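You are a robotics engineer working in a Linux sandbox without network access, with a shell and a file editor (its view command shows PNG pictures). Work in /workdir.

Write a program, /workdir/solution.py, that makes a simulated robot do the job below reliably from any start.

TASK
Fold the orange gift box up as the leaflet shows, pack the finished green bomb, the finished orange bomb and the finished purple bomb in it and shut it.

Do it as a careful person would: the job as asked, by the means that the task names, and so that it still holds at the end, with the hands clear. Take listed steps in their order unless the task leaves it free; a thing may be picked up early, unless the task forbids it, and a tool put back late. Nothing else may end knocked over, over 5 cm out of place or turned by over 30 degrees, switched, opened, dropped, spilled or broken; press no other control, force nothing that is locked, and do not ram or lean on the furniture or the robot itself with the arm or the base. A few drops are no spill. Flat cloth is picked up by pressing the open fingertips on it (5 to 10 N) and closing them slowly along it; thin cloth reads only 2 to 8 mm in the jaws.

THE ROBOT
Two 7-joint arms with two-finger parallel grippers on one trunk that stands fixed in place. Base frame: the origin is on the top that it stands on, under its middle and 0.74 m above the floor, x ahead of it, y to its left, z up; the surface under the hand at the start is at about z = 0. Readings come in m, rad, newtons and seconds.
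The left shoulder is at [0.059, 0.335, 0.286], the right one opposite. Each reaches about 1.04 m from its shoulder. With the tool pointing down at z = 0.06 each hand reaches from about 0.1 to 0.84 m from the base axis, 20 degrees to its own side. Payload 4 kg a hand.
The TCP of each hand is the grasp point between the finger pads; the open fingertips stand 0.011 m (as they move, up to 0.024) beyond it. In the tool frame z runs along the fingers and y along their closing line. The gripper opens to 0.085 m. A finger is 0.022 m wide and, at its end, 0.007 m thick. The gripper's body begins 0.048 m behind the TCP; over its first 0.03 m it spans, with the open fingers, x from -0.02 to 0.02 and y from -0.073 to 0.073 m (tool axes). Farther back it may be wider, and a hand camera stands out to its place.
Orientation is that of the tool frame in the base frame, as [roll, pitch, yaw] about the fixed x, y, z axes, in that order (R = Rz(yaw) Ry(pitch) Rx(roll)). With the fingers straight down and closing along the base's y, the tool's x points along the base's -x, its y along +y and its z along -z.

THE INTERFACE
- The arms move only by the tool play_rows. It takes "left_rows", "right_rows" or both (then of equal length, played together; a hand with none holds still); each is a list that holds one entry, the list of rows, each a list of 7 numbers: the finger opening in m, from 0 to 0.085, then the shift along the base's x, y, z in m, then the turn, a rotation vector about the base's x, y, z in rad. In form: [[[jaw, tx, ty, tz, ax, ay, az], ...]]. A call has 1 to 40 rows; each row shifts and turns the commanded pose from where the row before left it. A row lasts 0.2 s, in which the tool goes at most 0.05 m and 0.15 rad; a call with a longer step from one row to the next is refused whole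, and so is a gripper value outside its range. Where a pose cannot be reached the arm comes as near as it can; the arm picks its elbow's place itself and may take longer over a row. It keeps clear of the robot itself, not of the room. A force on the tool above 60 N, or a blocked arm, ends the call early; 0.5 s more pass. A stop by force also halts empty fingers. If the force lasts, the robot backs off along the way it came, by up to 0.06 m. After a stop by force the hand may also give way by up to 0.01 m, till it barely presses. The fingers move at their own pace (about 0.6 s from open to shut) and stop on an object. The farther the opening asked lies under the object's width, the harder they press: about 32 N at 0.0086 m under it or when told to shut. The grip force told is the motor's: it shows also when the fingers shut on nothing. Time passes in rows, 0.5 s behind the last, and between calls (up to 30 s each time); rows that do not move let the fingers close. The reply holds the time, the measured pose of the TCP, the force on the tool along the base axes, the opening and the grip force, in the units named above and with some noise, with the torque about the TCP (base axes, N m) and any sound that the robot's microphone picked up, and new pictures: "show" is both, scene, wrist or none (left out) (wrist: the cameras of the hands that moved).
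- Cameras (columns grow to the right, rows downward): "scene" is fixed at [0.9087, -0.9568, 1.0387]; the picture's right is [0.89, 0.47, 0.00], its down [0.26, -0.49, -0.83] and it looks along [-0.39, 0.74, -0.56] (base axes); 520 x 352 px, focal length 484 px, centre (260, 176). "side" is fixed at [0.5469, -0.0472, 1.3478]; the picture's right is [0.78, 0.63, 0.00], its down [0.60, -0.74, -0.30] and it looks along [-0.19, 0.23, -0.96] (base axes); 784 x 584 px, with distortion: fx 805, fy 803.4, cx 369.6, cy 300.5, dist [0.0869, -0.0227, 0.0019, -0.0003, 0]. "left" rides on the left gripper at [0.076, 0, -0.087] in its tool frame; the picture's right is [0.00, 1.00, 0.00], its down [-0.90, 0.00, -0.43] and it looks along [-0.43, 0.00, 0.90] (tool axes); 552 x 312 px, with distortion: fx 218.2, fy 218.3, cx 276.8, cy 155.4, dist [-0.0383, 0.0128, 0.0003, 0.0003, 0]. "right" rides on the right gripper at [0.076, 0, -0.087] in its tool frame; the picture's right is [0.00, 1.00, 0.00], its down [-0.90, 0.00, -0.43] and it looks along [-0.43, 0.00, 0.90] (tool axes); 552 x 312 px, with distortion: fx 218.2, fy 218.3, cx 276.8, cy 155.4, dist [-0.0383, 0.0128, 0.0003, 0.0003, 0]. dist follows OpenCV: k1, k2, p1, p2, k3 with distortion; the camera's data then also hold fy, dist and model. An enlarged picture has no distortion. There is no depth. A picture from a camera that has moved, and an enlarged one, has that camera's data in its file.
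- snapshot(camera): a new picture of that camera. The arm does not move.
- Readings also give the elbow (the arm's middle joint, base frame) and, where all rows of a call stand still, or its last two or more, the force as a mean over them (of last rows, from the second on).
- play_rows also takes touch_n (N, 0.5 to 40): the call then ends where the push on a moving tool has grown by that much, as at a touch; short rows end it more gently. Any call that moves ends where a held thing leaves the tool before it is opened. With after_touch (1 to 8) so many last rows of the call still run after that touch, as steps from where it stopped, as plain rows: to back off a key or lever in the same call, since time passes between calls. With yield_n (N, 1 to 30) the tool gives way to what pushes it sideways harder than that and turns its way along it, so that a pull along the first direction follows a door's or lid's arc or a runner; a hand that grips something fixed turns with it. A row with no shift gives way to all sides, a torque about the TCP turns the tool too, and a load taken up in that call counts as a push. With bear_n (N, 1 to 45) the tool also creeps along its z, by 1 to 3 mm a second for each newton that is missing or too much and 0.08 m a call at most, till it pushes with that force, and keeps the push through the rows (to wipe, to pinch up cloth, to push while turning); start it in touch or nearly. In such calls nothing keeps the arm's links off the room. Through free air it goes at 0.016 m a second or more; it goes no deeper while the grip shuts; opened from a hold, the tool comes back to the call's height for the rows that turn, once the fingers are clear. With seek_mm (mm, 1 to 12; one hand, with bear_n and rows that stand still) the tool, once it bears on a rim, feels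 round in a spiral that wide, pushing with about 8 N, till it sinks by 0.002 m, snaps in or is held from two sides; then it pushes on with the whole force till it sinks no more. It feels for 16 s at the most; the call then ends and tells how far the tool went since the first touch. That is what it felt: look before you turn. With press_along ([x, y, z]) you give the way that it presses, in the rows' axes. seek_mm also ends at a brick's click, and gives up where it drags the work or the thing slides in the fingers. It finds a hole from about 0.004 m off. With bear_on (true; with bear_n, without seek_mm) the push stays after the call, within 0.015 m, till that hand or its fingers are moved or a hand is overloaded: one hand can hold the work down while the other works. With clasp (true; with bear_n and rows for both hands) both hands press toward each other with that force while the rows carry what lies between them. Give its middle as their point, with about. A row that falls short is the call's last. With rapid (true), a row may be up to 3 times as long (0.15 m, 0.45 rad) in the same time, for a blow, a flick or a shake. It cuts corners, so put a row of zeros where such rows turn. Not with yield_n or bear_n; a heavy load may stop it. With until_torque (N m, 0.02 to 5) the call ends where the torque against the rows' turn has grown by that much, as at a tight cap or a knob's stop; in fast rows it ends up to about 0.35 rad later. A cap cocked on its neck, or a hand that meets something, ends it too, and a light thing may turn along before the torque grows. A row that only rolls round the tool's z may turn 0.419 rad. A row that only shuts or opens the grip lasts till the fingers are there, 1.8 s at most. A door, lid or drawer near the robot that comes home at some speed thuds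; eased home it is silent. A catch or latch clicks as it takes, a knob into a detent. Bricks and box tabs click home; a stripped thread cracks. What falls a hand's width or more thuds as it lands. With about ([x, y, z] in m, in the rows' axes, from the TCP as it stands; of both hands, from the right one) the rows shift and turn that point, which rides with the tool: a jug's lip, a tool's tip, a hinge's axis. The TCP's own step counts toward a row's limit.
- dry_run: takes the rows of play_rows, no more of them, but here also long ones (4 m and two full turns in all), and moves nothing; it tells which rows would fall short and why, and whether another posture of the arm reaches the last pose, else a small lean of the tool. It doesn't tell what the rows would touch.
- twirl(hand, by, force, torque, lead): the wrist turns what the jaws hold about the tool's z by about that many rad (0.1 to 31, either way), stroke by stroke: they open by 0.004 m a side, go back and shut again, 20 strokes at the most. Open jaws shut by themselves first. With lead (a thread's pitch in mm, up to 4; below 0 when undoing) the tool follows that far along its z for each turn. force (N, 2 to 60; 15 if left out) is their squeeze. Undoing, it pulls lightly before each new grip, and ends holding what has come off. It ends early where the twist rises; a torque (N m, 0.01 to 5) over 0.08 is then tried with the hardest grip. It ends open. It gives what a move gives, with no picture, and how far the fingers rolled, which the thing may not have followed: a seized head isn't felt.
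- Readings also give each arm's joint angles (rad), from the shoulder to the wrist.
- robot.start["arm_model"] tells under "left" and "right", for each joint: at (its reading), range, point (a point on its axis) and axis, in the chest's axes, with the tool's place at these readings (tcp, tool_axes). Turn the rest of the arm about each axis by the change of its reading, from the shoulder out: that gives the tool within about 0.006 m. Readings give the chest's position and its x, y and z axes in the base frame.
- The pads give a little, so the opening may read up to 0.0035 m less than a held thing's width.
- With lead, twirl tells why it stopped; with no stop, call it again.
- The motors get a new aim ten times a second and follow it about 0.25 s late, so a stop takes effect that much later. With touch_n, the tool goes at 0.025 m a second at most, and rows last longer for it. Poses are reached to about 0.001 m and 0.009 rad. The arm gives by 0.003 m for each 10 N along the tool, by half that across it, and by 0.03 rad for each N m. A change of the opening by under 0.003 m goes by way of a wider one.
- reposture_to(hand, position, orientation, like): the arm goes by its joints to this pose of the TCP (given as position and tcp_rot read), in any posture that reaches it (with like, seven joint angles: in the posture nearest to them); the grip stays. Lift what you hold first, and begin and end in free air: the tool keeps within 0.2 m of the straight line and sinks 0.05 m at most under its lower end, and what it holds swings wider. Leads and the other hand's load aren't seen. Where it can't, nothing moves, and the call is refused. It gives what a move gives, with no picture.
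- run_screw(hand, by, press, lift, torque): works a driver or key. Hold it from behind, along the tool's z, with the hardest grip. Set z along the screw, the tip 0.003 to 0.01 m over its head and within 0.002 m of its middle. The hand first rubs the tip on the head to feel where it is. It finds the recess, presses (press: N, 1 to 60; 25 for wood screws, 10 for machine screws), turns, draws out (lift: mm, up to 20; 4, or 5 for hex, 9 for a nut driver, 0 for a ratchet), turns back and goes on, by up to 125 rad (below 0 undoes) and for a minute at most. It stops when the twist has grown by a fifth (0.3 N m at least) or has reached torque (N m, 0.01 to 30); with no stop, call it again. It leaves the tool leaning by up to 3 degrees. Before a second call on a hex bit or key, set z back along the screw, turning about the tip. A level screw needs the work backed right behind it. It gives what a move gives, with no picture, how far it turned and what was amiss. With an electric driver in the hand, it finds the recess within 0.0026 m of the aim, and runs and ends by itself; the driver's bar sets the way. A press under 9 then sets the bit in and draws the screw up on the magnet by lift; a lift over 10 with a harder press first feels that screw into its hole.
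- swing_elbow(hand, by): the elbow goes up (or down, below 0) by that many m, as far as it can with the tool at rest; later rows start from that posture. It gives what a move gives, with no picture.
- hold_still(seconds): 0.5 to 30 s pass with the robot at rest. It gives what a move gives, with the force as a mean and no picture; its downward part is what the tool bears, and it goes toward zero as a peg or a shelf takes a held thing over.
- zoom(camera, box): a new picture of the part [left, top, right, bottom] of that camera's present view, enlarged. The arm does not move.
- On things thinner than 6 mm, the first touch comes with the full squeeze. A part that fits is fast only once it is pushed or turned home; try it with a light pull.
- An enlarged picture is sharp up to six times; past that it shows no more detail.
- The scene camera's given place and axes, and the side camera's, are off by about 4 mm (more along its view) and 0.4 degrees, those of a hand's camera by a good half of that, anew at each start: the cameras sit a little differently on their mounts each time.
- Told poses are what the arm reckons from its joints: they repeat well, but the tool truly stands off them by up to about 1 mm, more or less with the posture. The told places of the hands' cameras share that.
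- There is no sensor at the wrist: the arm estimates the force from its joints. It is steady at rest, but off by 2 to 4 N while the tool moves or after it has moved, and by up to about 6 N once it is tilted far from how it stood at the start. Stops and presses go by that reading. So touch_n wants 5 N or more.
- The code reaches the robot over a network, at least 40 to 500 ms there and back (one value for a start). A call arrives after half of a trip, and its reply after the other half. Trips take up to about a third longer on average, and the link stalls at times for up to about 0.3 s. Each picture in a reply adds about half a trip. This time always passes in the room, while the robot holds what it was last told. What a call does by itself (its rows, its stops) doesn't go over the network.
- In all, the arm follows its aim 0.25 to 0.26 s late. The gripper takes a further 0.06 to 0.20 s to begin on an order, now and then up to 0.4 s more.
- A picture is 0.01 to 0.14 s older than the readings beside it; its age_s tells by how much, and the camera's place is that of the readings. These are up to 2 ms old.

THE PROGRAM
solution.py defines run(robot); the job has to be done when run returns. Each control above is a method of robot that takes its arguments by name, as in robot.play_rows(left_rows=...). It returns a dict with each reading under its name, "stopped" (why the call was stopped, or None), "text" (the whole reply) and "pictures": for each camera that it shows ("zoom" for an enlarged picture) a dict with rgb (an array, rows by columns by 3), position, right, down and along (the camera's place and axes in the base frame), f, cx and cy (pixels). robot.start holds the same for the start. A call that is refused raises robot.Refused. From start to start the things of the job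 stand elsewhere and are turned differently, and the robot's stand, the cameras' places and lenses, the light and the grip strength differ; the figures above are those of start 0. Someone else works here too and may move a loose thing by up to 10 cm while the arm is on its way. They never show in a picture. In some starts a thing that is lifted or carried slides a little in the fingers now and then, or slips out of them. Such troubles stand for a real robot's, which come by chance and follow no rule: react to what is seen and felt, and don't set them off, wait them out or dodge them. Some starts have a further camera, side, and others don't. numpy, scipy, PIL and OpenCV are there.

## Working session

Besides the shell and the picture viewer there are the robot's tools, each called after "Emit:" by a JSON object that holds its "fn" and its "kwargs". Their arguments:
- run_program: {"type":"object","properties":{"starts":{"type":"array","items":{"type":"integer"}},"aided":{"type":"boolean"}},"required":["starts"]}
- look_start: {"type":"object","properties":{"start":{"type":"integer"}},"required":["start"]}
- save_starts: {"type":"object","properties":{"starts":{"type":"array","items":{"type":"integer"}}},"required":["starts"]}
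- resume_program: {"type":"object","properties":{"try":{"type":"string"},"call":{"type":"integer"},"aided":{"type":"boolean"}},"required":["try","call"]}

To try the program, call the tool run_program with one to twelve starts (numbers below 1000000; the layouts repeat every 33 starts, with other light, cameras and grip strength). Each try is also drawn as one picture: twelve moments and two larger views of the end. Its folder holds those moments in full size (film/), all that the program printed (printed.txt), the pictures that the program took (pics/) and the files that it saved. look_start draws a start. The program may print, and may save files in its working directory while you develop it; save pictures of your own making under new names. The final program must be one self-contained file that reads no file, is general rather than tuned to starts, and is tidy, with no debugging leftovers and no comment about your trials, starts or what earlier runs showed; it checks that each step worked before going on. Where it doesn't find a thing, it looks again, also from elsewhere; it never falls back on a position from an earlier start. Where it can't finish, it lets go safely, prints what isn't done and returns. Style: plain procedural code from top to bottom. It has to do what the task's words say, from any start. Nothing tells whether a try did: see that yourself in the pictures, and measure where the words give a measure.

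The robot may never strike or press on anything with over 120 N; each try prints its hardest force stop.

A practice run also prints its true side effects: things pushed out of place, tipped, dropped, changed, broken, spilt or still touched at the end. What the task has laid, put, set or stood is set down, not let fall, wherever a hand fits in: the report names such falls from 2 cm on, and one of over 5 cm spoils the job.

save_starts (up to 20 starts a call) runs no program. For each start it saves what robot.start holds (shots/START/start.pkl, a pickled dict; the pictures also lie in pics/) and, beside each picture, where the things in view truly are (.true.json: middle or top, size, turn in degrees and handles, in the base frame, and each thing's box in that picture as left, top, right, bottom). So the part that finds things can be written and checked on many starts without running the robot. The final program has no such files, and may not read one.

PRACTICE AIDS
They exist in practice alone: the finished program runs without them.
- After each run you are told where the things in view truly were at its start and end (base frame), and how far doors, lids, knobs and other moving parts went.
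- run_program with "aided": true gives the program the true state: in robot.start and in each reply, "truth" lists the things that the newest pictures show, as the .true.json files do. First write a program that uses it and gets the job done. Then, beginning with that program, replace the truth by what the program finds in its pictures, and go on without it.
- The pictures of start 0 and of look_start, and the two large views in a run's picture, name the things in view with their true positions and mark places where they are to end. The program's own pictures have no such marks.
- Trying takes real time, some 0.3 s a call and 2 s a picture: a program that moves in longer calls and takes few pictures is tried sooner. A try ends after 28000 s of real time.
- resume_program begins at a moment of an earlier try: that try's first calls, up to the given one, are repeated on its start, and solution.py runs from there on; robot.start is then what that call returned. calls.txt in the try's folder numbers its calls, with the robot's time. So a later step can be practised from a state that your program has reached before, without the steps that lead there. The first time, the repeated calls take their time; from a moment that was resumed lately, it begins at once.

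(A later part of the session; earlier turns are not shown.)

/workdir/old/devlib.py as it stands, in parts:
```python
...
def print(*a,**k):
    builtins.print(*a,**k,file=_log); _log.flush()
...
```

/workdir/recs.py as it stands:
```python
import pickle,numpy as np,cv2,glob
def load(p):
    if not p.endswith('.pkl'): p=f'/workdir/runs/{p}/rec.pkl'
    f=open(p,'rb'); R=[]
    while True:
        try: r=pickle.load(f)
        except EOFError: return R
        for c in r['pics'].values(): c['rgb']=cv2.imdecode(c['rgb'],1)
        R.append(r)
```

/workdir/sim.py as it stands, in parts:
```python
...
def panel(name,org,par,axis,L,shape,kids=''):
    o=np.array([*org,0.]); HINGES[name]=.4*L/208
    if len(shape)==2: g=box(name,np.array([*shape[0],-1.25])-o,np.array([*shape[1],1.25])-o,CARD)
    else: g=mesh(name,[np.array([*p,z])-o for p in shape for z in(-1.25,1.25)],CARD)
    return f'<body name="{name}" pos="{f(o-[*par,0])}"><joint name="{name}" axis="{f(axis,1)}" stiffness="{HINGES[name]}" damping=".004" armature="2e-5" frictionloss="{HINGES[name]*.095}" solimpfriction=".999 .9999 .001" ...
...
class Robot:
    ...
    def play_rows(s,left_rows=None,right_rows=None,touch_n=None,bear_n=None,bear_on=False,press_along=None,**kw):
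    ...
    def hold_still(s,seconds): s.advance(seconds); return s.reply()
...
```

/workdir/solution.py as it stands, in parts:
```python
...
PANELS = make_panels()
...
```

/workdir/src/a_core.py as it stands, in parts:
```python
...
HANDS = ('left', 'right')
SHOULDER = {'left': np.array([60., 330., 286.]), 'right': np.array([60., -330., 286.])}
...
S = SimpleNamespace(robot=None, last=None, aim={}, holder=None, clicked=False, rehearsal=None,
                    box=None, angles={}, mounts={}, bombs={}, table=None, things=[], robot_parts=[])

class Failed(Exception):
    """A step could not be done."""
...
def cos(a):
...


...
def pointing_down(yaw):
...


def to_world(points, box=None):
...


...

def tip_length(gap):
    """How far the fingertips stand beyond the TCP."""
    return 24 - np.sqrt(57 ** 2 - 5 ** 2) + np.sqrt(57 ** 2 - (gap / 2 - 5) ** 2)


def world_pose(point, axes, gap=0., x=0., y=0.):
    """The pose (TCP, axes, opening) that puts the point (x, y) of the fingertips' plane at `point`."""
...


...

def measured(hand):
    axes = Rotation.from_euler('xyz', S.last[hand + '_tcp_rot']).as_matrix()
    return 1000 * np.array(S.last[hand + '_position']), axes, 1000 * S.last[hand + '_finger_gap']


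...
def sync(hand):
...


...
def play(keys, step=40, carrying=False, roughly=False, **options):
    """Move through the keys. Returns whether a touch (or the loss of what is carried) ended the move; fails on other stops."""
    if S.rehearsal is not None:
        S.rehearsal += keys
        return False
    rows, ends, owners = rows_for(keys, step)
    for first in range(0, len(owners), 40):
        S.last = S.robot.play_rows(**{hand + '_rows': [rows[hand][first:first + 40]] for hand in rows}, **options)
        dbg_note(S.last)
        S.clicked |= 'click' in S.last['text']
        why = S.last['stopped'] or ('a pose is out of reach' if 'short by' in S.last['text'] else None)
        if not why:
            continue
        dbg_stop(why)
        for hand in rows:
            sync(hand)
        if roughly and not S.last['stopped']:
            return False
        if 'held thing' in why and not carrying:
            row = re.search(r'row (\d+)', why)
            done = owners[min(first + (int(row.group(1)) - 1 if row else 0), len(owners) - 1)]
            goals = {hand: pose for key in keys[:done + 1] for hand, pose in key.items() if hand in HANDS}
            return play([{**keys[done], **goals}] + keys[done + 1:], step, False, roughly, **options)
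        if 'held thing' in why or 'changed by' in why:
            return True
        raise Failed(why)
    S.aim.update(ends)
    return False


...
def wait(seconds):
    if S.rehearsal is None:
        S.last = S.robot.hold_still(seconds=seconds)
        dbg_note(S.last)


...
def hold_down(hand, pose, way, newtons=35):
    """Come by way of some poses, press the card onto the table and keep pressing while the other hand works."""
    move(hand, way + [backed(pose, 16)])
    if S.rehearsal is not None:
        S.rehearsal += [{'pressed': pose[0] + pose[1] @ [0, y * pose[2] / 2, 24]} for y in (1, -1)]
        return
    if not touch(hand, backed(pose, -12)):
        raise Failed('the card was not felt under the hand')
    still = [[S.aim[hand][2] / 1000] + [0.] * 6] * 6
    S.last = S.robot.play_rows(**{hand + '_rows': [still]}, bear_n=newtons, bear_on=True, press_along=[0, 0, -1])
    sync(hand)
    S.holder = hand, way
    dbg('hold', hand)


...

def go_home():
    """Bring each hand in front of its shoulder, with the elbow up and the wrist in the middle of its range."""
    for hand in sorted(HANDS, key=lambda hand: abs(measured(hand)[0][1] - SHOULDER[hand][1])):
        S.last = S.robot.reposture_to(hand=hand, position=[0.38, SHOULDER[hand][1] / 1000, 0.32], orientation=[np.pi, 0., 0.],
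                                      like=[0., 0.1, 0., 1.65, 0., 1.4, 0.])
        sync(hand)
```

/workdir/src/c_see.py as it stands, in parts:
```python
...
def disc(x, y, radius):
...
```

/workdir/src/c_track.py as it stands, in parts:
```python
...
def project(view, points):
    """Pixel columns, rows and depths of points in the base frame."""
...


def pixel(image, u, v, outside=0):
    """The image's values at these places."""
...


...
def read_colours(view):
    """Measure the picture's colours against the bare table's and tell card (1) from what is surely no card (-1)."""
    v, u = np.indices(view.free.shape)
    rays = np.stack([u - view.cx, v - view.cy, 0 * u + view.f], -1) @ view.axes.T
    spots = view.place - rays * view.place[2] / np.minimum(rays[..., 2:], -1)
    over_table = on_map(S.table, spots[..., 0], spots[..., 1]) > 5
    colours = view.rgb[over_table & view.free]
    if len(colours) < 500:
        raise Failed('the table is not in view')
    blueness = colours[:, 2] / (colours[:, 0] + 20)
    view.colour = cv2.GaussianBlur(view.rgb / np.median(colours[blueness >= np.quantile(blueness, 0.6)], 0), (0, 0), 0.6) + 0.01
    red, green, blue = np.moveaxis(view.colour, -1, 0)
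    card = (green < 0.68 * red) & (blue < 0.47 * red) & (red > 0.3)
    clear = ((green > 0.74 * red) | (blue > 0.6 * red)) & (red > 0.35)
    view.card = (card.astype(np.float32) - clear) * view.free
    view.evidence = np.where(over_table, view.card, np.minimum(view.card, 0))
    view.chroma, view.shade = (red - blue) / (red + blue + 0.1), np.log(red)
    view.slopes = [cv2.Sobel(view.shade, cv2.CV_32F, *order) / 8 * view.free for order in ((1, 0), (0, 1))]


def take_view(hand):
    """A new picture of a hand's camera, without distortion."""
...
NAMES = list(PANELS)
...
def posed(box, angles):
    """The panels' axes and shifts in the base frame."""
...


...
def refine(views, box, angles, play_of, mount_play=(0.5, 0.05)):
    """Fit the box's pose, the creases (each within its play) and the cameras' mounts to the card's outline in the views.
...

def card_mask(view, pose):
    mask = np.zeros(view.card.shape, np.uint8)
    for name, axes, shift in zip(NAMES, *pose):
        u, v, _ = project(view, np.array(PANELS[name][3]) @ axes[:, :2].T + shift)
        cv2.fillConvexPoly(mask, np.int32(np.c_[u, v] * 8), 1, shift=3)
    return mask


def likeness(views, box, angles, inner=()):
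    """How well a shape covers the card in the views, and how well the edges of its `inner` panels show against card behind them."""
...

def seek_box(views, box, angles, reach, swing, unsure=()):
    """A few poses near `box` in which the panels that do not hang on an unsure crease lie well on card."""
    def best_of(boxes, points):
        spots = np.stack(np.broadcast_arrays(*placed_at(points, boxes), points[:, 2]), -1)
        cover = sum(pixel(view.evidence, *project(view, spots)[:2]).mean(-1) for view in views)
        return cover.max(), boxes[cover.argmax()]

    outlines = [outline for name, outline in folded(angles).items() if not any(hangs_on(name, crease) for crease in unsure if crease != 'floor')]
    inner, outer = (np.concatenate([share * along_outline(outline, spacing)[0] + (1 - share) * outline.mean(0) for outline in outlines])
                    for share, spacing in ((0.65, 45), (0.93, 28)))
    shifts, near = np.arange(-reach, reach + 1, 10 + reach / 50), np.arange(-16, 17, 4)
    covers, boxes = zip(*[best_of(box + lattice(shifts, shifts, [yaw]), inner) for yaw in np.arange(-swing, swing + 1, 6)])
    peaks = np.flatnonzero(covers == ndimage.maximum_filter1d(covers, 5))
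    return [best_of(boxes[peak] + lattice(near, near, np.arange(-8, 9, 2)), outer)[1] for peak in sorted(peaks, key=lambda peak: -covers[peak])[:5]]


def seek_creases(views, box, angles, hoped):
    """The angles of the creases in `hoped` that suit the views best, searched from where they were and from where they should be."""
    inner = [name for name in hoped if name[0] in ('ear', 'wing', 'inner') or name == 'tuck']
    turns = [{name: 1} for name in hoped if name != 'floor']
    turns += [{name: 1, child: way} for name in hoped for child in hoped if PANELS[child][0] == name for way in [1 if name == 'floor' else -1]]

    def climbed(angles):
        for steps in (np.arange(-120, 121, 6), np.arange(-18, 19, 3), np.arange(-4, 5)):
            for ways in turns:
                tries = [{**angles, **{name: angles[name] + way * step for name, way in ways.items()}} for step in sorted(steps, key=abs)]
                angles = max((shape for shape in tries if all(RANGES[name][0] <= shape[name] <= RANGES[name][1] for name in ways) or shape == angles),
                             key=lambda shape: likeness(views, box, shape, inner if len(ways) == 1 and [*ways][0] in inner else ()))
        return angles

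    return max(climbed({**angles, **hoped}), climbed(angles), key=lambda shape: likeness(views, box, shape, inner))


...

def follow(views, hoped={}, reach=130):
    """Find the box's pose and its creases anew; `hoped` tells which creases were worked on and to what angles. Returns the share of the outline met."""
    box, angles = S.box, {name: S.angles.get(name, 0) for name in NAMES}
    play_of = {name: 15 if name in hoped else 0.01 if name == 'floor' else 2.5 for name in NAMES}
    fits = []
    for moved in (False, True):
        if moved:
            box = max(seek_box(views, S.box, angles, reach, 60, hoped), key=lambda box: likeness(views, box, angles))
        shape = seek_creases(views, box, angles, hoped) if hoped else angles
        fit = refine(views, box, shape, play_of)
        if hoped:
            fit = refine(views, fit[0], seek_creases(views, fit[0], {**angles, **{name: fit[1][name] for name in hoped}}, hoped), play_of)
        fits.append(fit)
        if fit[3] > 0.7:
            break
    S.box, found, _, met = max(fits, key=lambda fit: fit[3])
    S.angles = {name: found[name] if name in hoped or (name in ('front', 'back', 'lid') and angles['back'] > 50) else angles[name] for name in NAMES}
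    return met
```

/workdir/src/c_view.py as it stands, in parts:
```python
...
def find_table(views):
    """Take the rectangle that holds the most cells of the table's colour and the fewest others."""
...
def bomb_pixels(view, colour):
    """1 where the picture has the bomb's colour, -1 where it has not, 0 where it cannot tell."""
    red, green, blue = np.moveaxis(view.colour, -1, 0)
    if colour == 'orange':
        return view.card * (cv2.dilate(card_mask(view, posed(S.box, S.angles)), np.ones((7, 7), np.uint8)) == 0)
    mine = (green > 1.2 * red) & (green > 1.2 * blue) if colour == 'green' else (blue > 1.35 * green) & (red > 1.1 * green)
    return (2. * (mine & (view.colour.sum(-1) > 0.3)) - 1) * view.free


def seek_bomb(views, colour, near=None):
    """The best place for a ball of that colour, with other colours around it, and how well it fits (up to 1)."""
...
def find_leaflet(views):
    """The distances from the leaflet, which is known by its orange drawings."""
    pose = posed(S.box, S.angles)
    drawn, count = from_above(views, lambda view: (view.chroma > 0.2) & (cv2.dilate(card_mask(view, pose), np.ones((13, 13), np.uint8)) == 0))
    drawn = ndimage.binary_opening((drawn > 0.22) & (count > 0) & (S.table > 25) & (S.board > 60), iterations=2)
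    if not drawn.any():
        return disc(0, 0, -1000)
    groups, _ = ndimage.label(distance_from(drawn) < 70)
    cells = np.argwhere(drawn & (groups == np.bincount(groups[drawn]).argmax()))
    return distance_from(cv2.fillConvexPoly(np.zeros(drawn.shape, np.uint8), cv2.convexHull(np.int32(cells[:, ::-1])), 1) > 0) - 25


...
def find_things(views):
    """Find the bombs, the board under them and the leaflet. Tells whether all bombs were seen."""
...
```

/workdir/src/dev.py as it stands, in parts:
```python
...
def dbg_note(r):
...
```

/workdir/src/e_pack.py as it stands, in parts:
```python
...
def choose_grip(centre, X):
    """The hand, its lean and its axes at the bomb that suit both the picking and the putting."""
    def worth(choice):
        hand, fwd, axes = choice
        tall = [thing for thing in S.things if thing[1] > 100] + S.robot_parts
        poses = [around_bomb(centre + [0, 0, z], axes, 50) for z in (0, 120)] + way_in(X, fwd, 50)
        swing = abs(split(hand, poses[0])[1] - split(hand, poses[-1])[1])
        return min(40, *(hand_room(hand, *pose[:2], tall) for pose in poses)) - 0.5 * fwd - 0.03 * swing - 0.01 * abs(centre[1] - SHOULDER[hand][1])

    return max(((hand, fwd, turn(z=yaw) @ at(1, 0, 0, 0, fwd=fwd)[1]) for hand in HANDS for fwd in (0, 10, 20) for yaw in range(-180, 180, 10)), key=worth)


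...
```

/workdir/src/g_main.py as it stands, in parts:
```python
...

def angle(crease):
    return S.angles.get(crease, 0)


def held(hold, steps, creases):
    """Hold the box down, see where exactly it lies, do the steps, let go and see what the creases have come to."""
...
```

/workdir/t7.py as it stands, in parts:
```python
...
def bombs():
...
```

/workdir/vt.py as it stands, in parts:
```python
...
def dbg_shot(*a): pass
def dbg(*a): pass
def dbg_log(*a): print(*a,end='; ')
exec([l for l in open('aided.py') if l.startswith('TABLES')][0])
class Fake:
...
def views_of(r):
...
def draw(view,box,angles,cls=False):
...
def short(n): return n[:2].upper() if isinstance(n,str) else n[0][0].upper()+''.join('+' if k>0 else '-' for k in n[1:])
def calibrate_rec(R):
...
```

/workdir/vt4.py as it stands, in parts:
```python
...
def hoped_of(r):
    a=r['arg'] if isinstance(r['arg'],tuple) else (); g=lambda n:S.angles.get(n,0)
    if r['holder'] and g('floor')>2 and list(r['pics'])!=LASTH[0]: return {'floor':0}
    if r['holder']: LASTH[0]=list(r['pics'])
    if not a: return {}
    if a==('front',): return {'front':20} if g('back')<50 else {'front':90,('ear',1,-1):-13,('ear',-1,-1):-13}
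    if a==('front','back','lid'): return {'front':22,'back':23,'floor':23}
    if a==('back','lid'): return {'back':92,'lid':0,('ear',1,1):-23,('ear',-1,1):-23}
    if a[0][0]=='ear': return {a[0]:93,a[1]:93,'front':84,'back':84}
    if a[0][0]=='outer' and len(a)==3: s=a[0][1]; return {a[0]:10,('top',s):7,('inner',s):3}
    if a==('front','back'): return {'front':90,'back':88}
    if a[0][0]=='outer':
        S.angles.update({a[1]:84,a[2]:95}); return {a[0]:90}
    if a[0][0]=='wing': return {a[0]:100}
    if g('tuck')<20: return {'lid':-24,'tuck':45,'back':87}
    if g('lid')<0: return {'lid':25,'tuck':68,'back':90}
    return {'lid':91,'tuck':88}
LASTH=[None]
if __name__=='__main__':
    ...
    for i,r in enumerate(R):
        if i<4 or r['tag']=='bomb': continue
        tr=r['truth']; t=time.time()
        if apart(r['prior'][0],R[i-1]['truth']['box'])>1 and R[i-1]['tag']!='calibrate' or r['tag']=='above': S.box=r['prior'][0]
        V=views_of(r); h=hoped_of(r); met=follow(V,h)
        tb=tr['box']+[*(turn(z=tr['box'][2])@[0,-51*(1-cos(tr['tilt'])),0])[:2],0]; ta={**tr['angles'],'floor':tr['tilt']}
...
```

View /workdir/v/a.png

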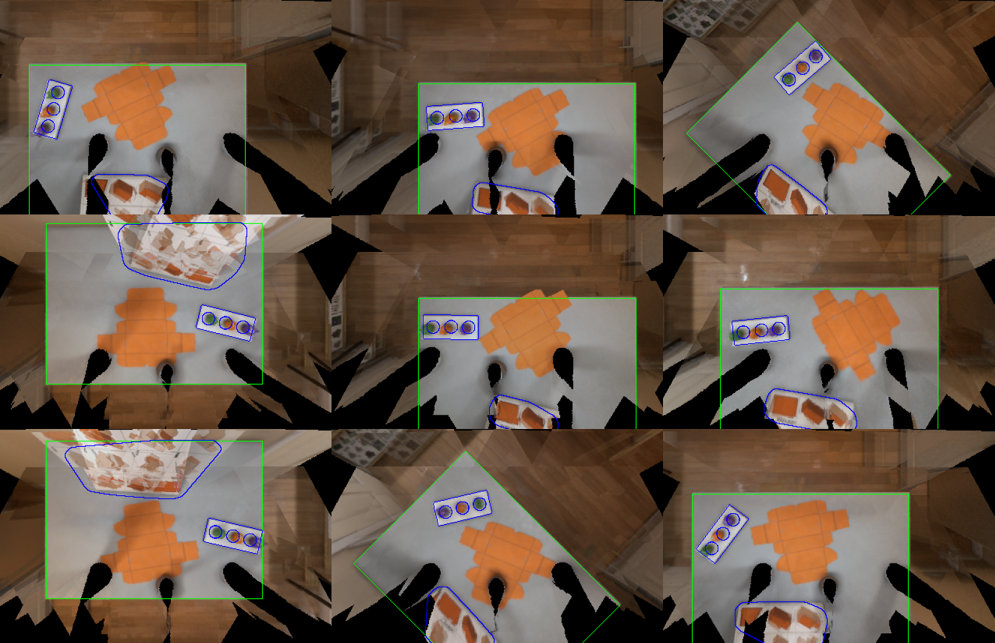

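```bash
cd /workdir && cat >> src/c_view.py <<'EOF'


# ---------------------------------------------------------------- looking

def views_from_above(x, y, yaw=0):
    play([{hand: world_pose([np.clip(x, 300, 450), np.clip(y, -280, 280) + side * 150, 380], pointing_down(side * yaw), 85)
           for hand, side in zip(HANDS, (1, -1))}])
    return [take_view(hand) for hand in HANDS]


def survey():
    """Find the table, the flat blank and the other things, and learn from the blank how the cameras sit on the hands."""
    def fitted(views, box):
        return refine(views, box, {}, dict.fromkeys(NAMES, 0.01), (2.5, 0.25))

    S.robot_parts = [(np.min([disc(*SHOULDER[hand][:2], 55) for hand in HANDS] + [disc(0, 0, 35)], 0), 400)]
    for x, y in ((440, 0), (400, 200), (400, -200)):
        S.table, S.mounts = -disc(150, 0, 380), {hand: np.zeros(6) for hand in HANDS}
        views = views_from_above(x, y)
        find_table(views)
        for view in views:
            read_colours(view)
        box, _, _, met = max((fitted(views, box) for box in seek_box(views, np.array([300., 0, 0]), {}, 400, 180)), key=lambda fit: fit[3])
        if met < 0.5:
            continue
        x, y, _ = to_world([0, 59, 0], box)
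        for yaw in (60, -60, 0):
            views += views_from_above(x + 45 * cos(yaw), y, yaw)
        S.box, _, S.mounts, met = fitted(views, box)
        find_table(views)
        dbg_seen('survey', met)
        if met > 0.7 and find_things(views):
            return
    raise Failed('finding the blank and the bombs')


def look(hands=HANDS):
    """See where the box is and what the creases that were worked on have come to."""
    if not follow([take_view(hand) for hand in hands]):
        raise Failed('the box is not as expected')


def look_from_above():
    """Find the box from above, if need be from several places. Returns the views."""
    x, y, _ = to_world([0, 59, 0])
    for spot, reach in (((x + 45, y), 130), ((x, y, 50), 200), ((440, 0), 400), ((400, 200), 400), ((400, -200), 400)):
        views = views_from_above(*spot)
        if follow(views, reach):
            return views
        S.hoped = {**S.angles, **S.hoped}
    raise Failed('finding the box again')
EOF
python3 - <<'EOF'
s=open('/workdir/src/c_track.py').read()
a=s.index('def follow(')
s=s[:a]+'''def follow(views, reach=130):
    """Find the box's pose anew, and the angles of the creases in S.hoped. Tells whether the outline then fits the pictures."""
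    def fitted(box):
        fit = refine(views, box, seek_creases(views, box, angles, hoped), play_of)
        return refine(views, fit[0], seek_creases(views, fit[0], angles, {name: fit[1][name] for name in hoped}), play_of) if hoped else fit

    angles, hoped = {name: angle(name) for name in NAMES}, S.hoped
    play_of = {name: 15 if name in hoped else 0.01 if name == 'floor' else 2.5 for name in NAMES}
    fits = [fitted(S.box)]
    if fits[0][3] < 0.72:
        fits += [fitted(box) for box in seek_box(views, S.box, angles, reach, min(0.45 * reach, 180), hoped)[:3]]
    box, found, _, met = max(fits, key=lambda fit: fit[3])
    if met > 0.58:
        loose = ('front', 'back', 'lid') if found['back'] > 50 else ()
        S.box, S.angles, S.hoped = box, {name: found[name] if name in hoped or name in loose else angles[name] for name in NAMES}, {}
    dbg_seen('look', met, hoped)
    return met > 0.58
'''
s=s.replace('''    return max(climbed({**angles, **hoped}), climbed(angles), key=lambda shape: likeness(views, box, shape, inner))''','''    return max(climbed({**angles, **hoped}), climbed(angles), key=lambda shape: likeness(views, box, shape, inner))''')
open('/workdir/src/c_track.py','w').write(s)

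s=open('/workdir/src/a_core.py').read()
s=s.replace("box=None, angles={}, mounts={}, bombs={}, table=None, things=[], robot_parts=[])","box=None, angles={}, hoped={}, mounts={}, bombs={}, table=None, board=None, leaflet=None, things=[], robot_parts=[])")
s=s.replace('''def tip_length(gap):''','''def angle(crease):
    return S.angles.get(crease, 0)


def tip_length(gap):''')
s=s.replace('''        S.last = S.robot.play_rows(**{hand + '_rows': [rows[hand][first:first + 40]] for hand in rows}, **options)
        dbg_note(S.last)
''','''        call(S.robot.play_rows, **{hand + '_rows': [rows[hand][first:first + 40]] for hand in rows}, **options)
''')
s=s.replace('''        S.last = S.robot.hold_still(seconds=seconds)
        dbg_note(S.last)
''','''        call(S.robot.hold_still, seconds=seconds)
''')
s=s.replace("    S.last = S.robot.play_rows(**{hand + '_rows': [still]}, bear_n","    call(S.robot.play_rows, **{hand + '_rows': [still]}, bear_n")
s=s.replace('''def measured(hand):''','''def call(control, **arguments):
    try:
        S.last = control(**arguments)
    except S.robot.Refused as why:
        raise Failed(str(why)) from None
    dbg_note(S.last)


def measured(hand):''')
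a=s.index('def go_home():')
s=s[:a]+'''def go_home():
    """Bring each hand in front of its shoulder, with the elbow up and the wrist in the middle of its range."""
    for hand in sorted(HANDS, key=lambda hand: abs(measured(hand)[0][1] - SHOULDER[hand][1])):
        for x, y, z in ((0.38, 1, 0.32), (0.38, 1.4, 0.38), (0.45, 0.8, 0.42)):
            try:
                call(S.robot.reposture_to, hand=hand, position=[x, y * SHOULDER[hand][1] / 1000, z], orientation=[np.pi, 0., 0.],
                     like=[0., 0.1, 0., 1.65, 0., 1.4, 0.])
                break
            except Failed as why:
                dbg_log('home refused', hand, why)
                continue
        sync(hand)
'''
open('/workdir/src/a_core.py','w').write(s)
s=open('/workdir/vt4.py').read()
s=s.replace("met=follow(V,h)","S.hoped=h; MET.clear(); follow(V); met=MET[0]")
s=s.replace("LASTH=[None]","LASTH=[None]")
s=s.replace("        if i<4 or r['tag']=='bomb': continue\n","""        if i==3: find_things([v for q in R[:4] for v in views_of(q)]); print()
        if i<4: continue
        if r['tag']=='bomb':
            c=r['arg']; V=views_of(r); p,f=seek_bomb(V,c,S.bombs[c]); print(i,'bomb',c,len(V),None if p is None else p-r['truth']['bombs'][c],'fit=%.2f'%f)
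            if i in show: ims+=[draw(v,S.box,S.angles) for v in V]
            continue
""")
open('/workdir/vt4.py','w').write(s)
s=open('/workdir/vt.py').read()
s=s.replace("def dbg(*a): pass","def dbg(*a): pass\nMET=[]\ndef dbg_seen(t,met,h=None): MET.append(met)")
open('/workdir/vt.py','w').write(s)
EOF
sed -i "s/^def angle(crease):\$/def angle_old(crease):/" src/g_main.py
for r in 057_start46 057_start54; do python3 vt4.py $r | grep '=\|reset' | grep '\*\|bomb\|reset'; done
```

```text
9 l lr [0.  0.2 0. ] 0.88 0.3s *FR=19/19
12 l lr [ 0.4 -0.3  0.1] 0.93 0.7s *FR=22/22 *BA=23/23 *FL=23/23
14 l l [0.1 0.8 0. ] 0.86 0.1s BA=23/21 *FL=1/0
15 l lr [-0.3  0.1 -0.6] 0.87 1.8s FR=19/21 *BA=92/92 *LI=5/1 *E++=-20/-23 *E-+=-21/-23
18 l lr [-0.7  0.5 -0.4] 0.93 1.4s *FR=87/90 *E+-=-11/-13 *E--=-13/-13
21 l lr [-0.1  0.8 -0.1] 0.92 1.4s *FR=81/82 *BA=84/83 *E++=91/91 *E+-=93/96
24 l lr [ 0.1  0.  -0.3] 0.92 1.3s *FR=84/84 *BA=83/83 *E-+=95/95 *E--=92/93
27 l lr [ 0.4  1.  -0.3] 0.95 0.8s *O-=13/8 *T-=2/8 *I-=1/6
30 l lr [ 0.3  0.8 -0.4] 0.96 0.5s *FR=89/90 *BA=89/89
33 l lr [-0.8  0.7 -0.5] 0.97 0.3s FR=89/90 *O-=94/90
36 l lr [-0.4  0.4 -0.2] 0.95 0.8s *O+=13/13 *T+=0/6 *I+=3/1
39 l lr [-0.6  0.5  0.3] 0.97 0.3s *O+=93/90
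42 l lr [-0.2  0.7 -0.2] 0.95 0.5s FR=89/90 *W+=98/100
45 l lr [-0.9  0.7  0.2] 0.91 0.5s FR=89/90 *W-=103/101
48 l lr [-0.3  0.8  0. ] 0.96 1.4s FR=89/90 *BA=88/86 *LI=-25/-24 *TU=43/92
50 bomb green 1 [ 3.   0.  -0.5] fit=0.67
51 bomb green 1 [ 2.   2.  -0.5] fit=0.70
52 bomb green 1 [ 3.   2.  -0.5] fit=0.63
53 bomb green 2 [-6.   8.  -3.5] fit=0.03
55 bomb orange 1 [ 4.   1.  -0.5] fit=0.74
56 bomb orange 1 [ 4.   3.  -0.5] fit=0.77
57 bomb orange 2 [-497.   243.    -3.5] fit=0.03
59 bomb purple 1 [ 2.   0.  -0.5] fit=0.65
60 bomb purple 1 [ 1.   0.  -0.5] fit=0.67
61 bomb purple 2 None fit=0.00
63 l lr [-0.6  0.5 -0.4] 0.98 1.3s *BA=91/90 *LI=33/34 *TU=68/68
65 l lr [-0.2  0.2  0.2] 0.96 0.8s FR=91/88 *LI=74/74 *TU=130/102
67 l lr [-0.5  1.   0.1] 0.98 0.8s *LI=82/91 *TU=76/88
8 l lr [-0.3 -1.1  0.4] 0.93 0.3s *FR=16/19
11 l lr [-1.3 -0.2  0.5] 0.94 0.7s *FR=22/21 *BA=23/24 *FL=23/24
13 l r [ 0.1 -2.5 -0.2] 0.91 0.1s BA=23/21 *FL=2/0
14 l lr [-0.4 -0.3  0.1] 0.91 1.7s FR=17/20 *BA=92/91 *LI=3/1 *E++=-17/-19 *E-+=-18/-19
16 l r [ 0.3 -1.3  0. ] 0.81 0.1s FR=14/20 *FL=2/0
17 l lr [-0.2 -1.1 -0.4] 0.90 1.4s *FR=86/90 *E+-=-11/-13 *E--=-10/-13
19 l r [-0.8 -1.1  0.2] 0.87 0.1s *FL=2/0
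20 l lr [-0.4 -0.2 -0.2] 0.90 1.5s *FR=83/84 *BA=81/80 *E-+=96/94 *E--=19/93
23 l lr [ 0.2 -0.7 -0.1] 0.90 1.5s *FR=109/85 *BA=81/81 *E++=95/96 *E+-=-2/92
26 l lr [ 0.4 -0.5  0. ] 0.93 0.8s FR=110/85 *O+=14/10 *T+=-0/10 *I+=-1/1
29 l lr [-1.  -1.  -0.7] 0.91 0.5s *FR=89/90 *BA=89/87
32 l lr [-1.3 -0.7 -0.3] 0.95 0.3s *O+=94/90
35 l lr [-1.3 -0.8  0.5] 0.93 0.8s *O-=14/12 *T-=3/5 *I-=2/3
38 l lr [-1.3 -0.2 -0.4] 0.90 0.4s *O-=93/90
41 l lr [-1.1 -0.7 -0.4] 0.84 0.6s BA=89/91 LI=4/-1 *W-=102/101
44 l lr [-0.4 -0.9 -0.3] 0.82 0.6s *W+=103/102
47 l lr [-1.1 -0.9 -0.1] 0.82 1.4s *BA=89/88 *LI=-27/-27 *TU=43/91
49 bomb green 1 [ 1.  -3.  -0.5] fit=0.64
50 bomb green 1 [ 2.  -1.  -0.5] fit=0.76
51 bomb green 2 None fit=0.00
53 bomb orange 1 [ 2.  -3.  -0.5] fit=0.72
54 bomb orange 1 [ 3.  -1.  -0.5] fit=0.77
55 bomb orange 2 [ 17.  183.   -3.5] fit=-0.10
57 bomb purple 1 [ 1.  -2.  -0.5] fit=0.67
58 bomb purple 1 [ 0.  -3.  -0.5] fit=0.74
59 bomb purple 2 None fit=0.00
61 l lr [ 1.9 -1.4  0.3] 0.80 1.4s FR=86/83 *BA=89/90 *LI=37/35 *TU=66/68
63 l lr [ 1.4 -1.5 -0.5] 0.83 1.0s FR=85/82 *LI=46/44 *TU=65/68
65 l lr [-0.9 -1.1  0.1] 0.98 1.0s *LI=47/47 *TU=66/68
67 l lr [-1.1 -0.8 -0.6] 0.97 1.0s FR=81/82 *LI=52/52 *TU=67/68
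70 l lr [-0.6 -1.3 -0.6] 0.89 1.0s FR=86/82 *LI=78/78 *TU=90/90
72 l lr [-0.4 -0.6 -0.5] 0.95 0.9s *LI=92/97 *TU=80/82
```

```bash
cd /workdir && cat > vt6.py <<'EOF'
from vt import *
def ids(view,pose):
    v,u=np.indices(view.free.shape); out=np.full(view.free.shape,-1); best=np.full(view.free.shape,1e9)
    rays=np.stack([u-view.cx,v-view.cy,0*u+view.f],-1)@view.axes.T
    for k,(n,ax,sh) in enumerate(zip(NAMES,*pose)):
        m=np.zeros(view.free.shape,np.uint8); a,b,_=project(view,np.array(PANELS[n][3])@ax[:,:2].T+sh); cv2.fillConvexPoly(m,np.int32(np.c_[a,b]*8),1,shift=3)
        d=((sh-view.place)@ax[:,2])/(rays@ax[:,2]+1e-9); w=(m>0)&(d<best); out[w]=k; best[w]=d[w]
    return out
for run,idx in(('057_start46',24),('057_start54',23),('057_start55',None),('057_start59',None),('049_start7',None),('049_start0',None),('049_start16',None),('049_start6',None),('050_start10',None),('050_start0',None)):
    R=load(run); calibrate_rec(R)
    c=[i for i,r in enumerate(R) if isinstance(r['arg'],tuple) and r['arg'] and r['arg'][0][0]=='ear']
    if not c: continue
    r=R[c[-1]]; pose=posed(r['truth']['box'],r['truth']['angles'])
    for v in views_of(r):
        I=ids(v,pose); o=[]
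        for k,n in enumerate(NAMES):
            m=cv2.erode(np.uint8((I==k)&v.free),np.ones((3,3),np.uint8))>0
            if m.sum()>25: o.append('%s %.2f/%.2f'%(short(n),np.median(v.colour[m][:,0]),np.median(v.colour[m][:,1]/v.colour[m][:,0])))
        print(run,v.hand[0],' '.join(o))
EOF
python3 vt6.py
```

```text
057_start46 l FL 1.10/0.56 BA 0.80/0.38 LI 0.76/0.41 TU 0.81/0.44 E++ 0.67/0.39 E+- 0.68/0.39 W+ 0.79/0.41 O+ 1.20/0.59 T+ 1.12/0.59 I+ 1.23/0.59 E-+ 0.56/0.42 E-- 0.58/0.39 W- 0.63/0.41 O- 1.12/0.56 I- 1.13/0.56
057_start46 r FL 1.26/0.58 BA 0.89/0.39 LI 0.87/0.42 TU 0.91/0.45 E++ 0.75/0.34 E+- 0.70/0.33 W+ 0.85/0.43 O+ 1.37/0.62 I+ 1.36/0.62 E-+ 0.69/0.35 E-- 0.79/0.35 W- 0.64/0.39 O- 1.31/0.57 T- 1.18/0.57 I- 1.30/0.57
057_start54 l FL 1.25/0.54 BA 0.98/0.38 LI 0.95/0.40 TU 0.95/0.42 E++ 0.73/0.39 E+- 0.71/0.38 W+ 0.96/0.40 O+ 1.34/0.56 T+ 1.23/0.57 I+ 1.37/0.56 E-+ 0.61/0.38 E-- 0.61/0.36 W- 0.84/0.40 O- 1.38/0.55 I- 1.41/0.55
057_start54 r FL 1.16/0.56 BA 0.92/0.40 LI 0.91/0.41 TU 0.92/0.43 E++ 0.75/0.37 E+- 0.72/0.37 W+ 0.89/0.42 O+ 1.28/0.59 I+ 1.30/0.59 E-+ 0.70/0.36 E-- 0.80/0.35 W- 0.70/0.39 O- 1.28/0.56 T- 1.15/0.57 I- 1.29/0.56
057_start55 l FL 1.08/0.56 BA 0.81/0.38 LI 0.77/0.40 TU 0.80/0.43 E++ 0.64/0.38 E+- 0.67/0.38 W+ 0.80/0.41 O+ 1.17/0.61 T+ 1.14/0.60 I+ 1.17/0.66 E-+ 0.54/0.41 E-- 0.54/0.39 W- 0.63/0.40 O- 1.12/0.57 I- 1.14/0.57
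057_start55 r FL 1.22/0.58 BA 0.90/0.39 LI 0.87/0.42 TU 0.90/0.45 E++ 0.73/0.35 E+- 0.73/0.35 W+ 0.85/0.43 O+ 1.34/0.63 I+ 1.35/0.64 E-+ 0.71/0.36 E-- 0.82/0.36 W- 0.68/0.39 O- 1.30/0.58 T- 1.19/0.58 I- 1.30/0.58
057_start59 l FL 1.08/0.52 BA 0.79/0.35 LI 0.77/0.37 TU 0.77/0.38 E++ 0.73/0.40 E+- 0.73/0.39 W+ 0.78/0.38 O+ 1.23/0.55 T+ 1.14/0.57 I+ 1.27/0.56 E-+ 0.57/0.40 E-- 0.58/0.38 W- 0.71/0.38 O- 1.09/0.53 I- 1.14/0.53
057_start59 r FL 1.28/0.56 BA 0.94/0.38 LI 0.94/0.41 TU 0.94/0.42 E++ 0.75/0.32 E+- 0.73/0.32 W+ 0.93/0.43 O+ 1.57/0.60 I+ 1.55/0.60 E-+ 0.68/0.34 E-- 0.75/0.34 W- 0.77/0.38 O- 1.32/0.56 T- 1.20/0.56 I- 1.34/0.56
049_start7 l FL 0.95/0.53 FR 0.73/0.46 BA 0.71/0.37 LI 0.74/0.39 E++ 0.58/0.39 E+- 0.61/0.38 W+ 0.75/0.39 O+ 1.18/0.57 T+ 1.15/0.58 I+ 1.28/0.58
049_start7 r FL 0.99/0.54 FR 0.73/0.44 BA 0.67/0.37 LI 0.71/0.38 E-+ 0.73/0.36 E-- 0.81/0.35 W- 0.58/0.36 O- 1.23/0.56 T- 1.18/0.57 I- 1.32/0.56
049_start0 l FL 0.96/0.52 FR 0.71/0.40 BA 0.68/0.35 LI 0.74/0.37 E++ 0.69/0.43 E+- 0.70/0.42 W+ 0.75/0.38 O+ 1.20/0.56 T+ 1.18/0.57 I+ 1.34/0.57
049_start0 r FL 0.90/0.53 FR 0.67/0.41 BA 0.63/0.36 LI 0.66/0.37 E-+ 0.70/0.34 E-- 0.73/0.34 W- 0.56/0.36 O- 1.19/0.55 T- 1.12/0.56 I- 1.27/0.56
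049_start16 l FL 0.91/0.50 FR 0.76/0.41 BA 0.74/0.37 LI 0.79/0.38 E++ 0.66/0.40 E+- 0.62/0.37 W+ 0.83/0.38 O+ 1.20/0.55 T+ 1.14/0.56 I+ 1.29/0.56
049_start16 r FL 0.96/0.52 FR 0.84/0.42 BA 0.75/0.38 LI 0.82/0.40 E-+ 0.77/0.34 E-- 0.84/0.34 W- 0.65/0.37 O- 1.26/0.54 T- 1.19/0.55 I- 1.37/0.55
049_start6 l FL 1.04/0.50 FR 0.96/0.45 BA 0.96/0.40 LI 0.98/0.41 E++ 0.73/0.43 E+- 0.72/0.42 W+ 1.00/0.41 O+ 1.30/0.55 T+ 1.21/0.56 I+ 1.37/0.56
049_start6 r FL 1.02/0.53 FR 0.97/0.46 BA 0.84/0.42 LI 0.92/0.43 E-+ 0.90/0.37 E-- 0.94/0.37 W- 0.70/0.40 O- 1.28/0.55 T- 1.19/0.56 I- 1.34/0.56
050_start10 l FL 1.09/0.54 BA 0.75/0.37 LI 0.75/0.38 E++ 0.65/0.38 E+- 0.64/0.37 W+ 0.74/0.39 O+ 1.22/0.57 T+ 1.12/0.58 I+ 1.27/0.57
050_start10 r FL 1.19/0.56 BA 0.78/0.37 LI 0.80/0.39 E-+ 0.71/0.34 E-- 0.72/0.33 W- 0.72/0.39 O- 1.28/0.56 T- 1.15/0.56 I- 1.29/0.56
050_start0 l FL 1.22/0.55 BA 0.84/0.37 LI 0.84/0.39 E++ 0.73/0.41 E+- 0.73/0.40 W+ 0.81/0.40 O+ 1.29/0.56 T+ 1.19/0.57 I+ 1.34/0.57
050_start0 r FL 1.11/0.55 FR 0.77/0.56 BA 0.75/0.37 LI 0.76/0.39 E-+ 0.70/0.34 E-- 0.72/0.34 W- 0.60/0.38 O- 1.23/0.55 T- 1.11/0.56 I- 1.26/0.56
```

```bash
cd /workdir && python3 - <<'EOF'
s=open('/workdir/src/c_track.py').read()
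a=s.index('def card_mask('); b=s.index('def seek_box(')
s=s[:a]+'''def drawn_card(view, pose):
    """The model as a picture: where there is card, and whether it stands (1) or lies (-1) there."""
    image = np.zeros(view.evidence.shape, np.float32)
    outlines = [(np.array(PANELS[name][3]) @ axes[:, :2].T + shift, axes[:, 2]) for name, axes, shift in zip(NAMES, *pose)]
    for outline, normal in sorted(outlines, key=lambda panel: panel[0][:, 2].mean()):
        u, v, _ = project(view, outline)
        upward = normal[2] * np.sign(normal @ (view.place - outline[0]))
        cv2.fillConvexPoly(image, np.int32(np.c_[u, v] * 8), (1, float(np.interp(upward, [0.3, 0.85], [1, -1]))), shift=3)
    return image


def near_card(view, pixels):
    return cv2.dilate(drawn_card(view, posed(S.box, S.angles))[..., 0], np.ones((2 * pixels + 1,) * 2, np.uint8)) > 0


def likeness(views, box, angles):
    """How well a shape agrees with the views."""
    pose = posed(box, angles)
    return sum(np.vdot(view.evidence, drawn_card(view, pose)) for view in views)


'''+s[b:]
s=s.replace('''    view.evidence = np.where(over_table, view.card, np.minimum(view.card, 0))
''','''    standing = np.clip((0.475 - green / red) / 0.05, -1, 1) * (view.card > 0)  # card that stands upright shows a deeper orange
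    view.evidence = np.float32(np.dstack([np.where(over_table, view.card, np.minimum(view.card, 0)), 0.6 * standing * over_table]))
''')
s=s.replace('''    view.slopes = [cv2.Sobel(view.shade, cv2.CV_32F, *order) / 8 * view.free for order in ((1, 0), (0, 1))]
''','')
s=s.replace("pixel(view.evidence, *project","pixel(view.evidence[..., 0], *project")
s=s.replace('''    inner = [name for name in hoped if name[0] in ('ear', 'wing', 'inner') or name == 'tuck']
''','')
s=s.replace("key=lambda shape: likeness(views, box, shape, inner if len(ways) == 1 and [*ways][0] in inner else ()))","key=worth)")
s=s.replace("    return max(climbed({**angles, **hoped}), climbed(angles), key=lambda shape: likeness(views, box, shape, inner))","    return max(climbed({**angles, **hoped}), climbed(angles), key=worth) if hoped else angles")
s=s.replace('''    def climbed(angles):''','''    def worth(shape):
        return likeness(views, box, shape) - 1.5 * sum(min(abs(shape[name] - hoped[name]), 40) for name in hoped)

    def climbed(angles):''')
open('/workdir/src/c_track.py','w').write(s)
s=open('/workdir/src/c_view.py').read()
s=s.replace("(cv2.dilate(card_mask(view, posed(S.box, S.angles)), np.ones((7, 7), np.uint8)) == 0)","~near_card(view, 3)")
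s=s.replace("    pose = posed(S.box, S.angles)\n","").replace("(cv2.dilate(card_mask(view, pose), np.ones((13, 13), np.uint8)) == 0)","~near_card(view, 6)")
open('/workdir/src/c_view.py','w').write(s)
s=open('/workdir/vt4.py').read()
s=s.replace("S.angles.update({a[1]:84,a[2]:95}); return {a[0]:90}","return {a[0]:90,a[1]:84,a[2]:95}")
open('/workdir/vt4.py','w').write(s)
EOF
(for r in 057_start46 057_start55; do python3 vt4.py $r | grep '=\|reset' | grep '\*\|reset'; done > o1.txt &
for r in 057_start54 057_start59; do python3 vt4.py $r | grep '=\|reset' | grep '\*\|reset'; done > o2.txt; wait); cat o1.txt o2.txt
```

```text
9 l lr [0.1 0.2 0. ] 0.88 0.3s *FR=19/19
12 l lr [ 0.4 -0.3  0.1] 0.93 0.8s *FR=22/22 *BA=23/23 *FL=23/23
14 l l [0.1 0.8 0. ] 0.86 0.1s BA=23/21 *FL=1/0
15 l lr [-0.3  0.1 -0.6] 0.87 1.7s FR=19/21 *BA=91/92 *LI=5/1 *E++=-20/-23 *E-+=-21/-23
18 l lr [-0.7  0.5 -0.4] 0.92 1.3s *FR=87/90 *E+-=-11/-13 *E--=-12/-13
21 l lr [-0.1  0.8 -0.1] 0.92 1.4s *FR=81/82 *BA=84/83 *E++=91/91 *E+-=93/96
24 l lr [ 0.1  0.  -0.3] 0.93 1.4s *FR=84/84 *BA=83/83 *E-+=95/95 *E--=92/93
27 l lr [ 0.4  1.  -0.3] 0.95 0.9s *O-=14/8 *T-=-2/8 *I-=5/6
30 l lr [ 0.3  0.8 -0.4] 0.96 0.6s *FR=89/90 *BA=89/89
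33 l lr [-0.8  0.7 -0.5] 0.98 0.9s FR=89/90 *O-=93/90 *T-=104/84 *I-=80/95
36 l lr [-0.5  0.4 -0.2] 0.96 0.8s *O+=13/13 *T+=0/6 *I+=3/1
39 l lr [-0.6  0.8  0.2] 0.92 1.1s FR=89/90 *O+=93/90 *T+=110/83 *I+=89/96
42 l lr [-0.2  0.8 -0.2] 0.94 0.4s FR=89/90 *W+=98/100
45 l lr [-0.9  0.6  0.2] 0.91 0.4s FR=89/90 *W-=103/101
48 l lr [-0.3  0.8  0. ] 0.96 1.4s FR=89/90 *BA=88/86 *LI=-25/-24 *TU=43/92
63 l lr [-0.7  0.5 -0.4] 0.97 1.4s *BA=92/90 *LI=33/34 *TU=68/68
65 l lr [-0.1  0.2  0.3] 0.98 0.9s *LI=74/74 *TU=99/102
67 l lr [-0.4  1.1  0. ] 0.99 0.9s *LI=88/91 *TU=90/88
8 l lr [ 1.4 -0.6 -0.5] 0.93 0.3s *FR=20/20
11 l lr [ 1.  -0.8 -0.4] 0.93 0.8s *FR=22/22 *BA=24/24 *FL=24/24
13 l l [ 1.1  1.4 -0.5] 0.89 0.1s BA=24/21 *FL=1/0
14 l lr [ 1.3 -0.   0.2] 0.91 1.7s *BA=93/94 *LI=4/1 *E++=-23/-25 *E-+=-23/-25
17 l lr [ 1.6  0.4 -0.5] 0.89 1.3s *FR=88/90 *E+-=-12/-13 *E--=-12/-13
20 l lr [ 0.7 -0.1 -0.3] 0.95 1.4s *FR=81/82 *BA=84/83 *E++=93/94 *E+-=91/93
23 l lr [ 1.3 -0.1 -0.4] 0.95 1.3s *FR=83/84 *BA=84/83 *E-+=95/96 *E--=94/94
26 l lr [ 0.9 -0.6  0.2] 0.97 0.7s FR=88/90 *O-=4/1 *T-=0/2 *I-=2/5
29 l lr [0.3 0.1 0.2] 0.97 0.8s FR=88/90 *O-=14/12 *T-=3/5 *I-=6/8
32 l lr [ 1.2 -0.3  0.2] 0.94 0.6s *FR=88/90 *BA=89/89
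35 l lr [ 0.5  0.3 -0.2] 0.95 1.0s FR=88/90 *O-=92/90 *T-=100/84 *I-=84/95
38 l lr [ 0.3 -0.   0.2] 0.96 0.8s *O+=15/13 *T+=-1/3 *I+=1/1
41 l lr [ 0.7 -0.1 -0.4] 0.95 1.1s *O+=93/90 *T+=108/81 *I+=93/98
8 l lr [-0.3 -1.1  0.4] 0.93 0.3s *FR=16/19
11 l lr [-1.3 -0.2  0.5] 0.94 0.8s *FR=22/21 *BA=23/24 *FL=23/24
13 l r [ 0.2 -2.6 -0.2] 0.91 0.1s BA=23/21 *FL=2/0
14 l lr [-0.4 -0.3  0.1] 0.91 1.7s FR=17/20 *BA=92/91 *LI=3/1 *E++=-17/-19 *E-+=-18/-19
16 l r [ 0.3 -1.3  0. ] 0.81 0.1s FR=14/20 *FL=2/0
17 l lr [-0.2 -1.1 -0.4] 0.90 1.3s *FR=86/90 *E+-=-11/-13 *E--=-10/-13
19 l r [-0.7 -1.1  0.2] 0.88 0.1s FR=88/90 *FL=2/0
20 l lr [-0.2 -0.2 -0.1] 0.91 1.4s *FR=83/84 *BA=81/80 *E-+=96/94 *E--=90/93
23 l lr [ 0.  -0.7 -0.1] 0.88 1.4s *FR=84/85 *BA=82/81 *E++=96/96 *E+-=88/92
26 l lr [ 0.3 -0.5  0.1] 0.93 0.8s *O+=14/10 *T+=0/10 *I+=0/1
29 l lr [-1.  -1.  -0.7] 0.92 0.6s *FR=89/90 *BA=89/87
32 l lr [-1.2 -0.7 -0.3] 0.95 1.0s *O+=94/90 *T+=124/84 *I+=58/96
35 l lr [-1.3 -0.8  0.4] 0.93 0.9s *O-=14/12 *T-=-1/5 *I-=5/3
38 l lr [-1.2 -0.2 -0.4] 0.91 1.0s *O-=93/90 *T-=115/83 *I-=68/96
41 l lr [-1.  -0.7 -0.4] 0.84 0.4s BA=89/91 LI=4/-1 *W-=102/101
44 l lr [-0.4 -0.9 -0.3] 0.82 0.4s *W+=103/102
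47 l lr [-1.  -0.9 -0.1] 0.82 1.4s *BA=89/88 *LI=-27/-27 *TU=44/91
61 l lr [ 2.  -1.3  0.3] 0.81 1.4s FR=86/83 *BA=89/90 *LI=37/35 *TU=66/68
63 l lr [ 1.4 -1.5 -0.5] 0.83 1.0s FR=85/82 *LI=46/44 *TU=65/68
65 l lr [-0.8 -1.1  0.1] 0.98 1.0s *LI=47/47 *TU=66/68
67 l lr [-1.  -0.8 -0.6] 0.97 0.9s FR=81/82 *LI=52/52 *TU=67/68
70 l lr [-0.5 -1.2 -0.6] 0.90 0.9s FR=86/82 *LI=78/78 *TU=90/90
72 l lr [-0.4 -0.6 -0.5] 0.95 0.9s *LI=92/97 *TU=80/82
13 l lr [-0.2 -0.9 -0.4] 0.92 0.3s *FR=16/18
16 l lr [ 0.2 -0.4 -0.4] 0.92 0.7s *FR=23/22 *BA=22/23 *FL=22/23
18 l l [ 0.1  2.3 -0.5] 0.90 0.1s BA=22/10 *FL=3/0
19 l lr [ 0.5 -0.8  0.3] 0.87 1.6s FR=18/22 *BA=85/83 *LI=3/1 *E++=0/-1 *E-+=1/-1
21 l l [0.8 0.3 0.2] 0.93 0.1s FR=19/22 *FL=1/0
22 l lr [-0.5 -0.2  0. ] 0.89 1.6s FR=18/21 *BA=92/94 *LI=7/1 *E++=-23/-28 *E-+=-22/-28
27 l lr [ 0.3 -0.4  0.2] 0.83 1.3s *FR=87/90 LI=6/0 *E+-=-10/-13 *E--=-12/-13
30 l lr [ 0.4 -0.7  0.4] 0.90 1.4s *FR=83/84 *BA=80/81 *E++=92/92 *E+-=88/93
33 l lr [ 0.7  0.1 -0.2] 0.95 1.4s *FR=83/84 *BA=84/84 *E-+=90/91 *E--=99/96
36 l lr [ 1.5 -0.3 -0.1] 0.92 0.9s *O-=15/12 *T-=2/7 *I-=0/4
39 l lr [-0.5  0.3 -0.3] 0.95 0.6s *FR=89/90 *BA=90/89
42 l lr [-0.9 -0.9  0.4] 0.91 0.9s *O-=94/90 *T-=119/83 *I-=77/96
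45 l lr [-0.6 -0.1 -0.5] 0.92 0.8s *O+=14/13 *T+=1/5 *I+=1/1
48 l lr [-0.6 -0.8  0.1] 0.98 1.0s FR=88/90 *O+=94/90 *T+=122/78 *I+=61/102
```

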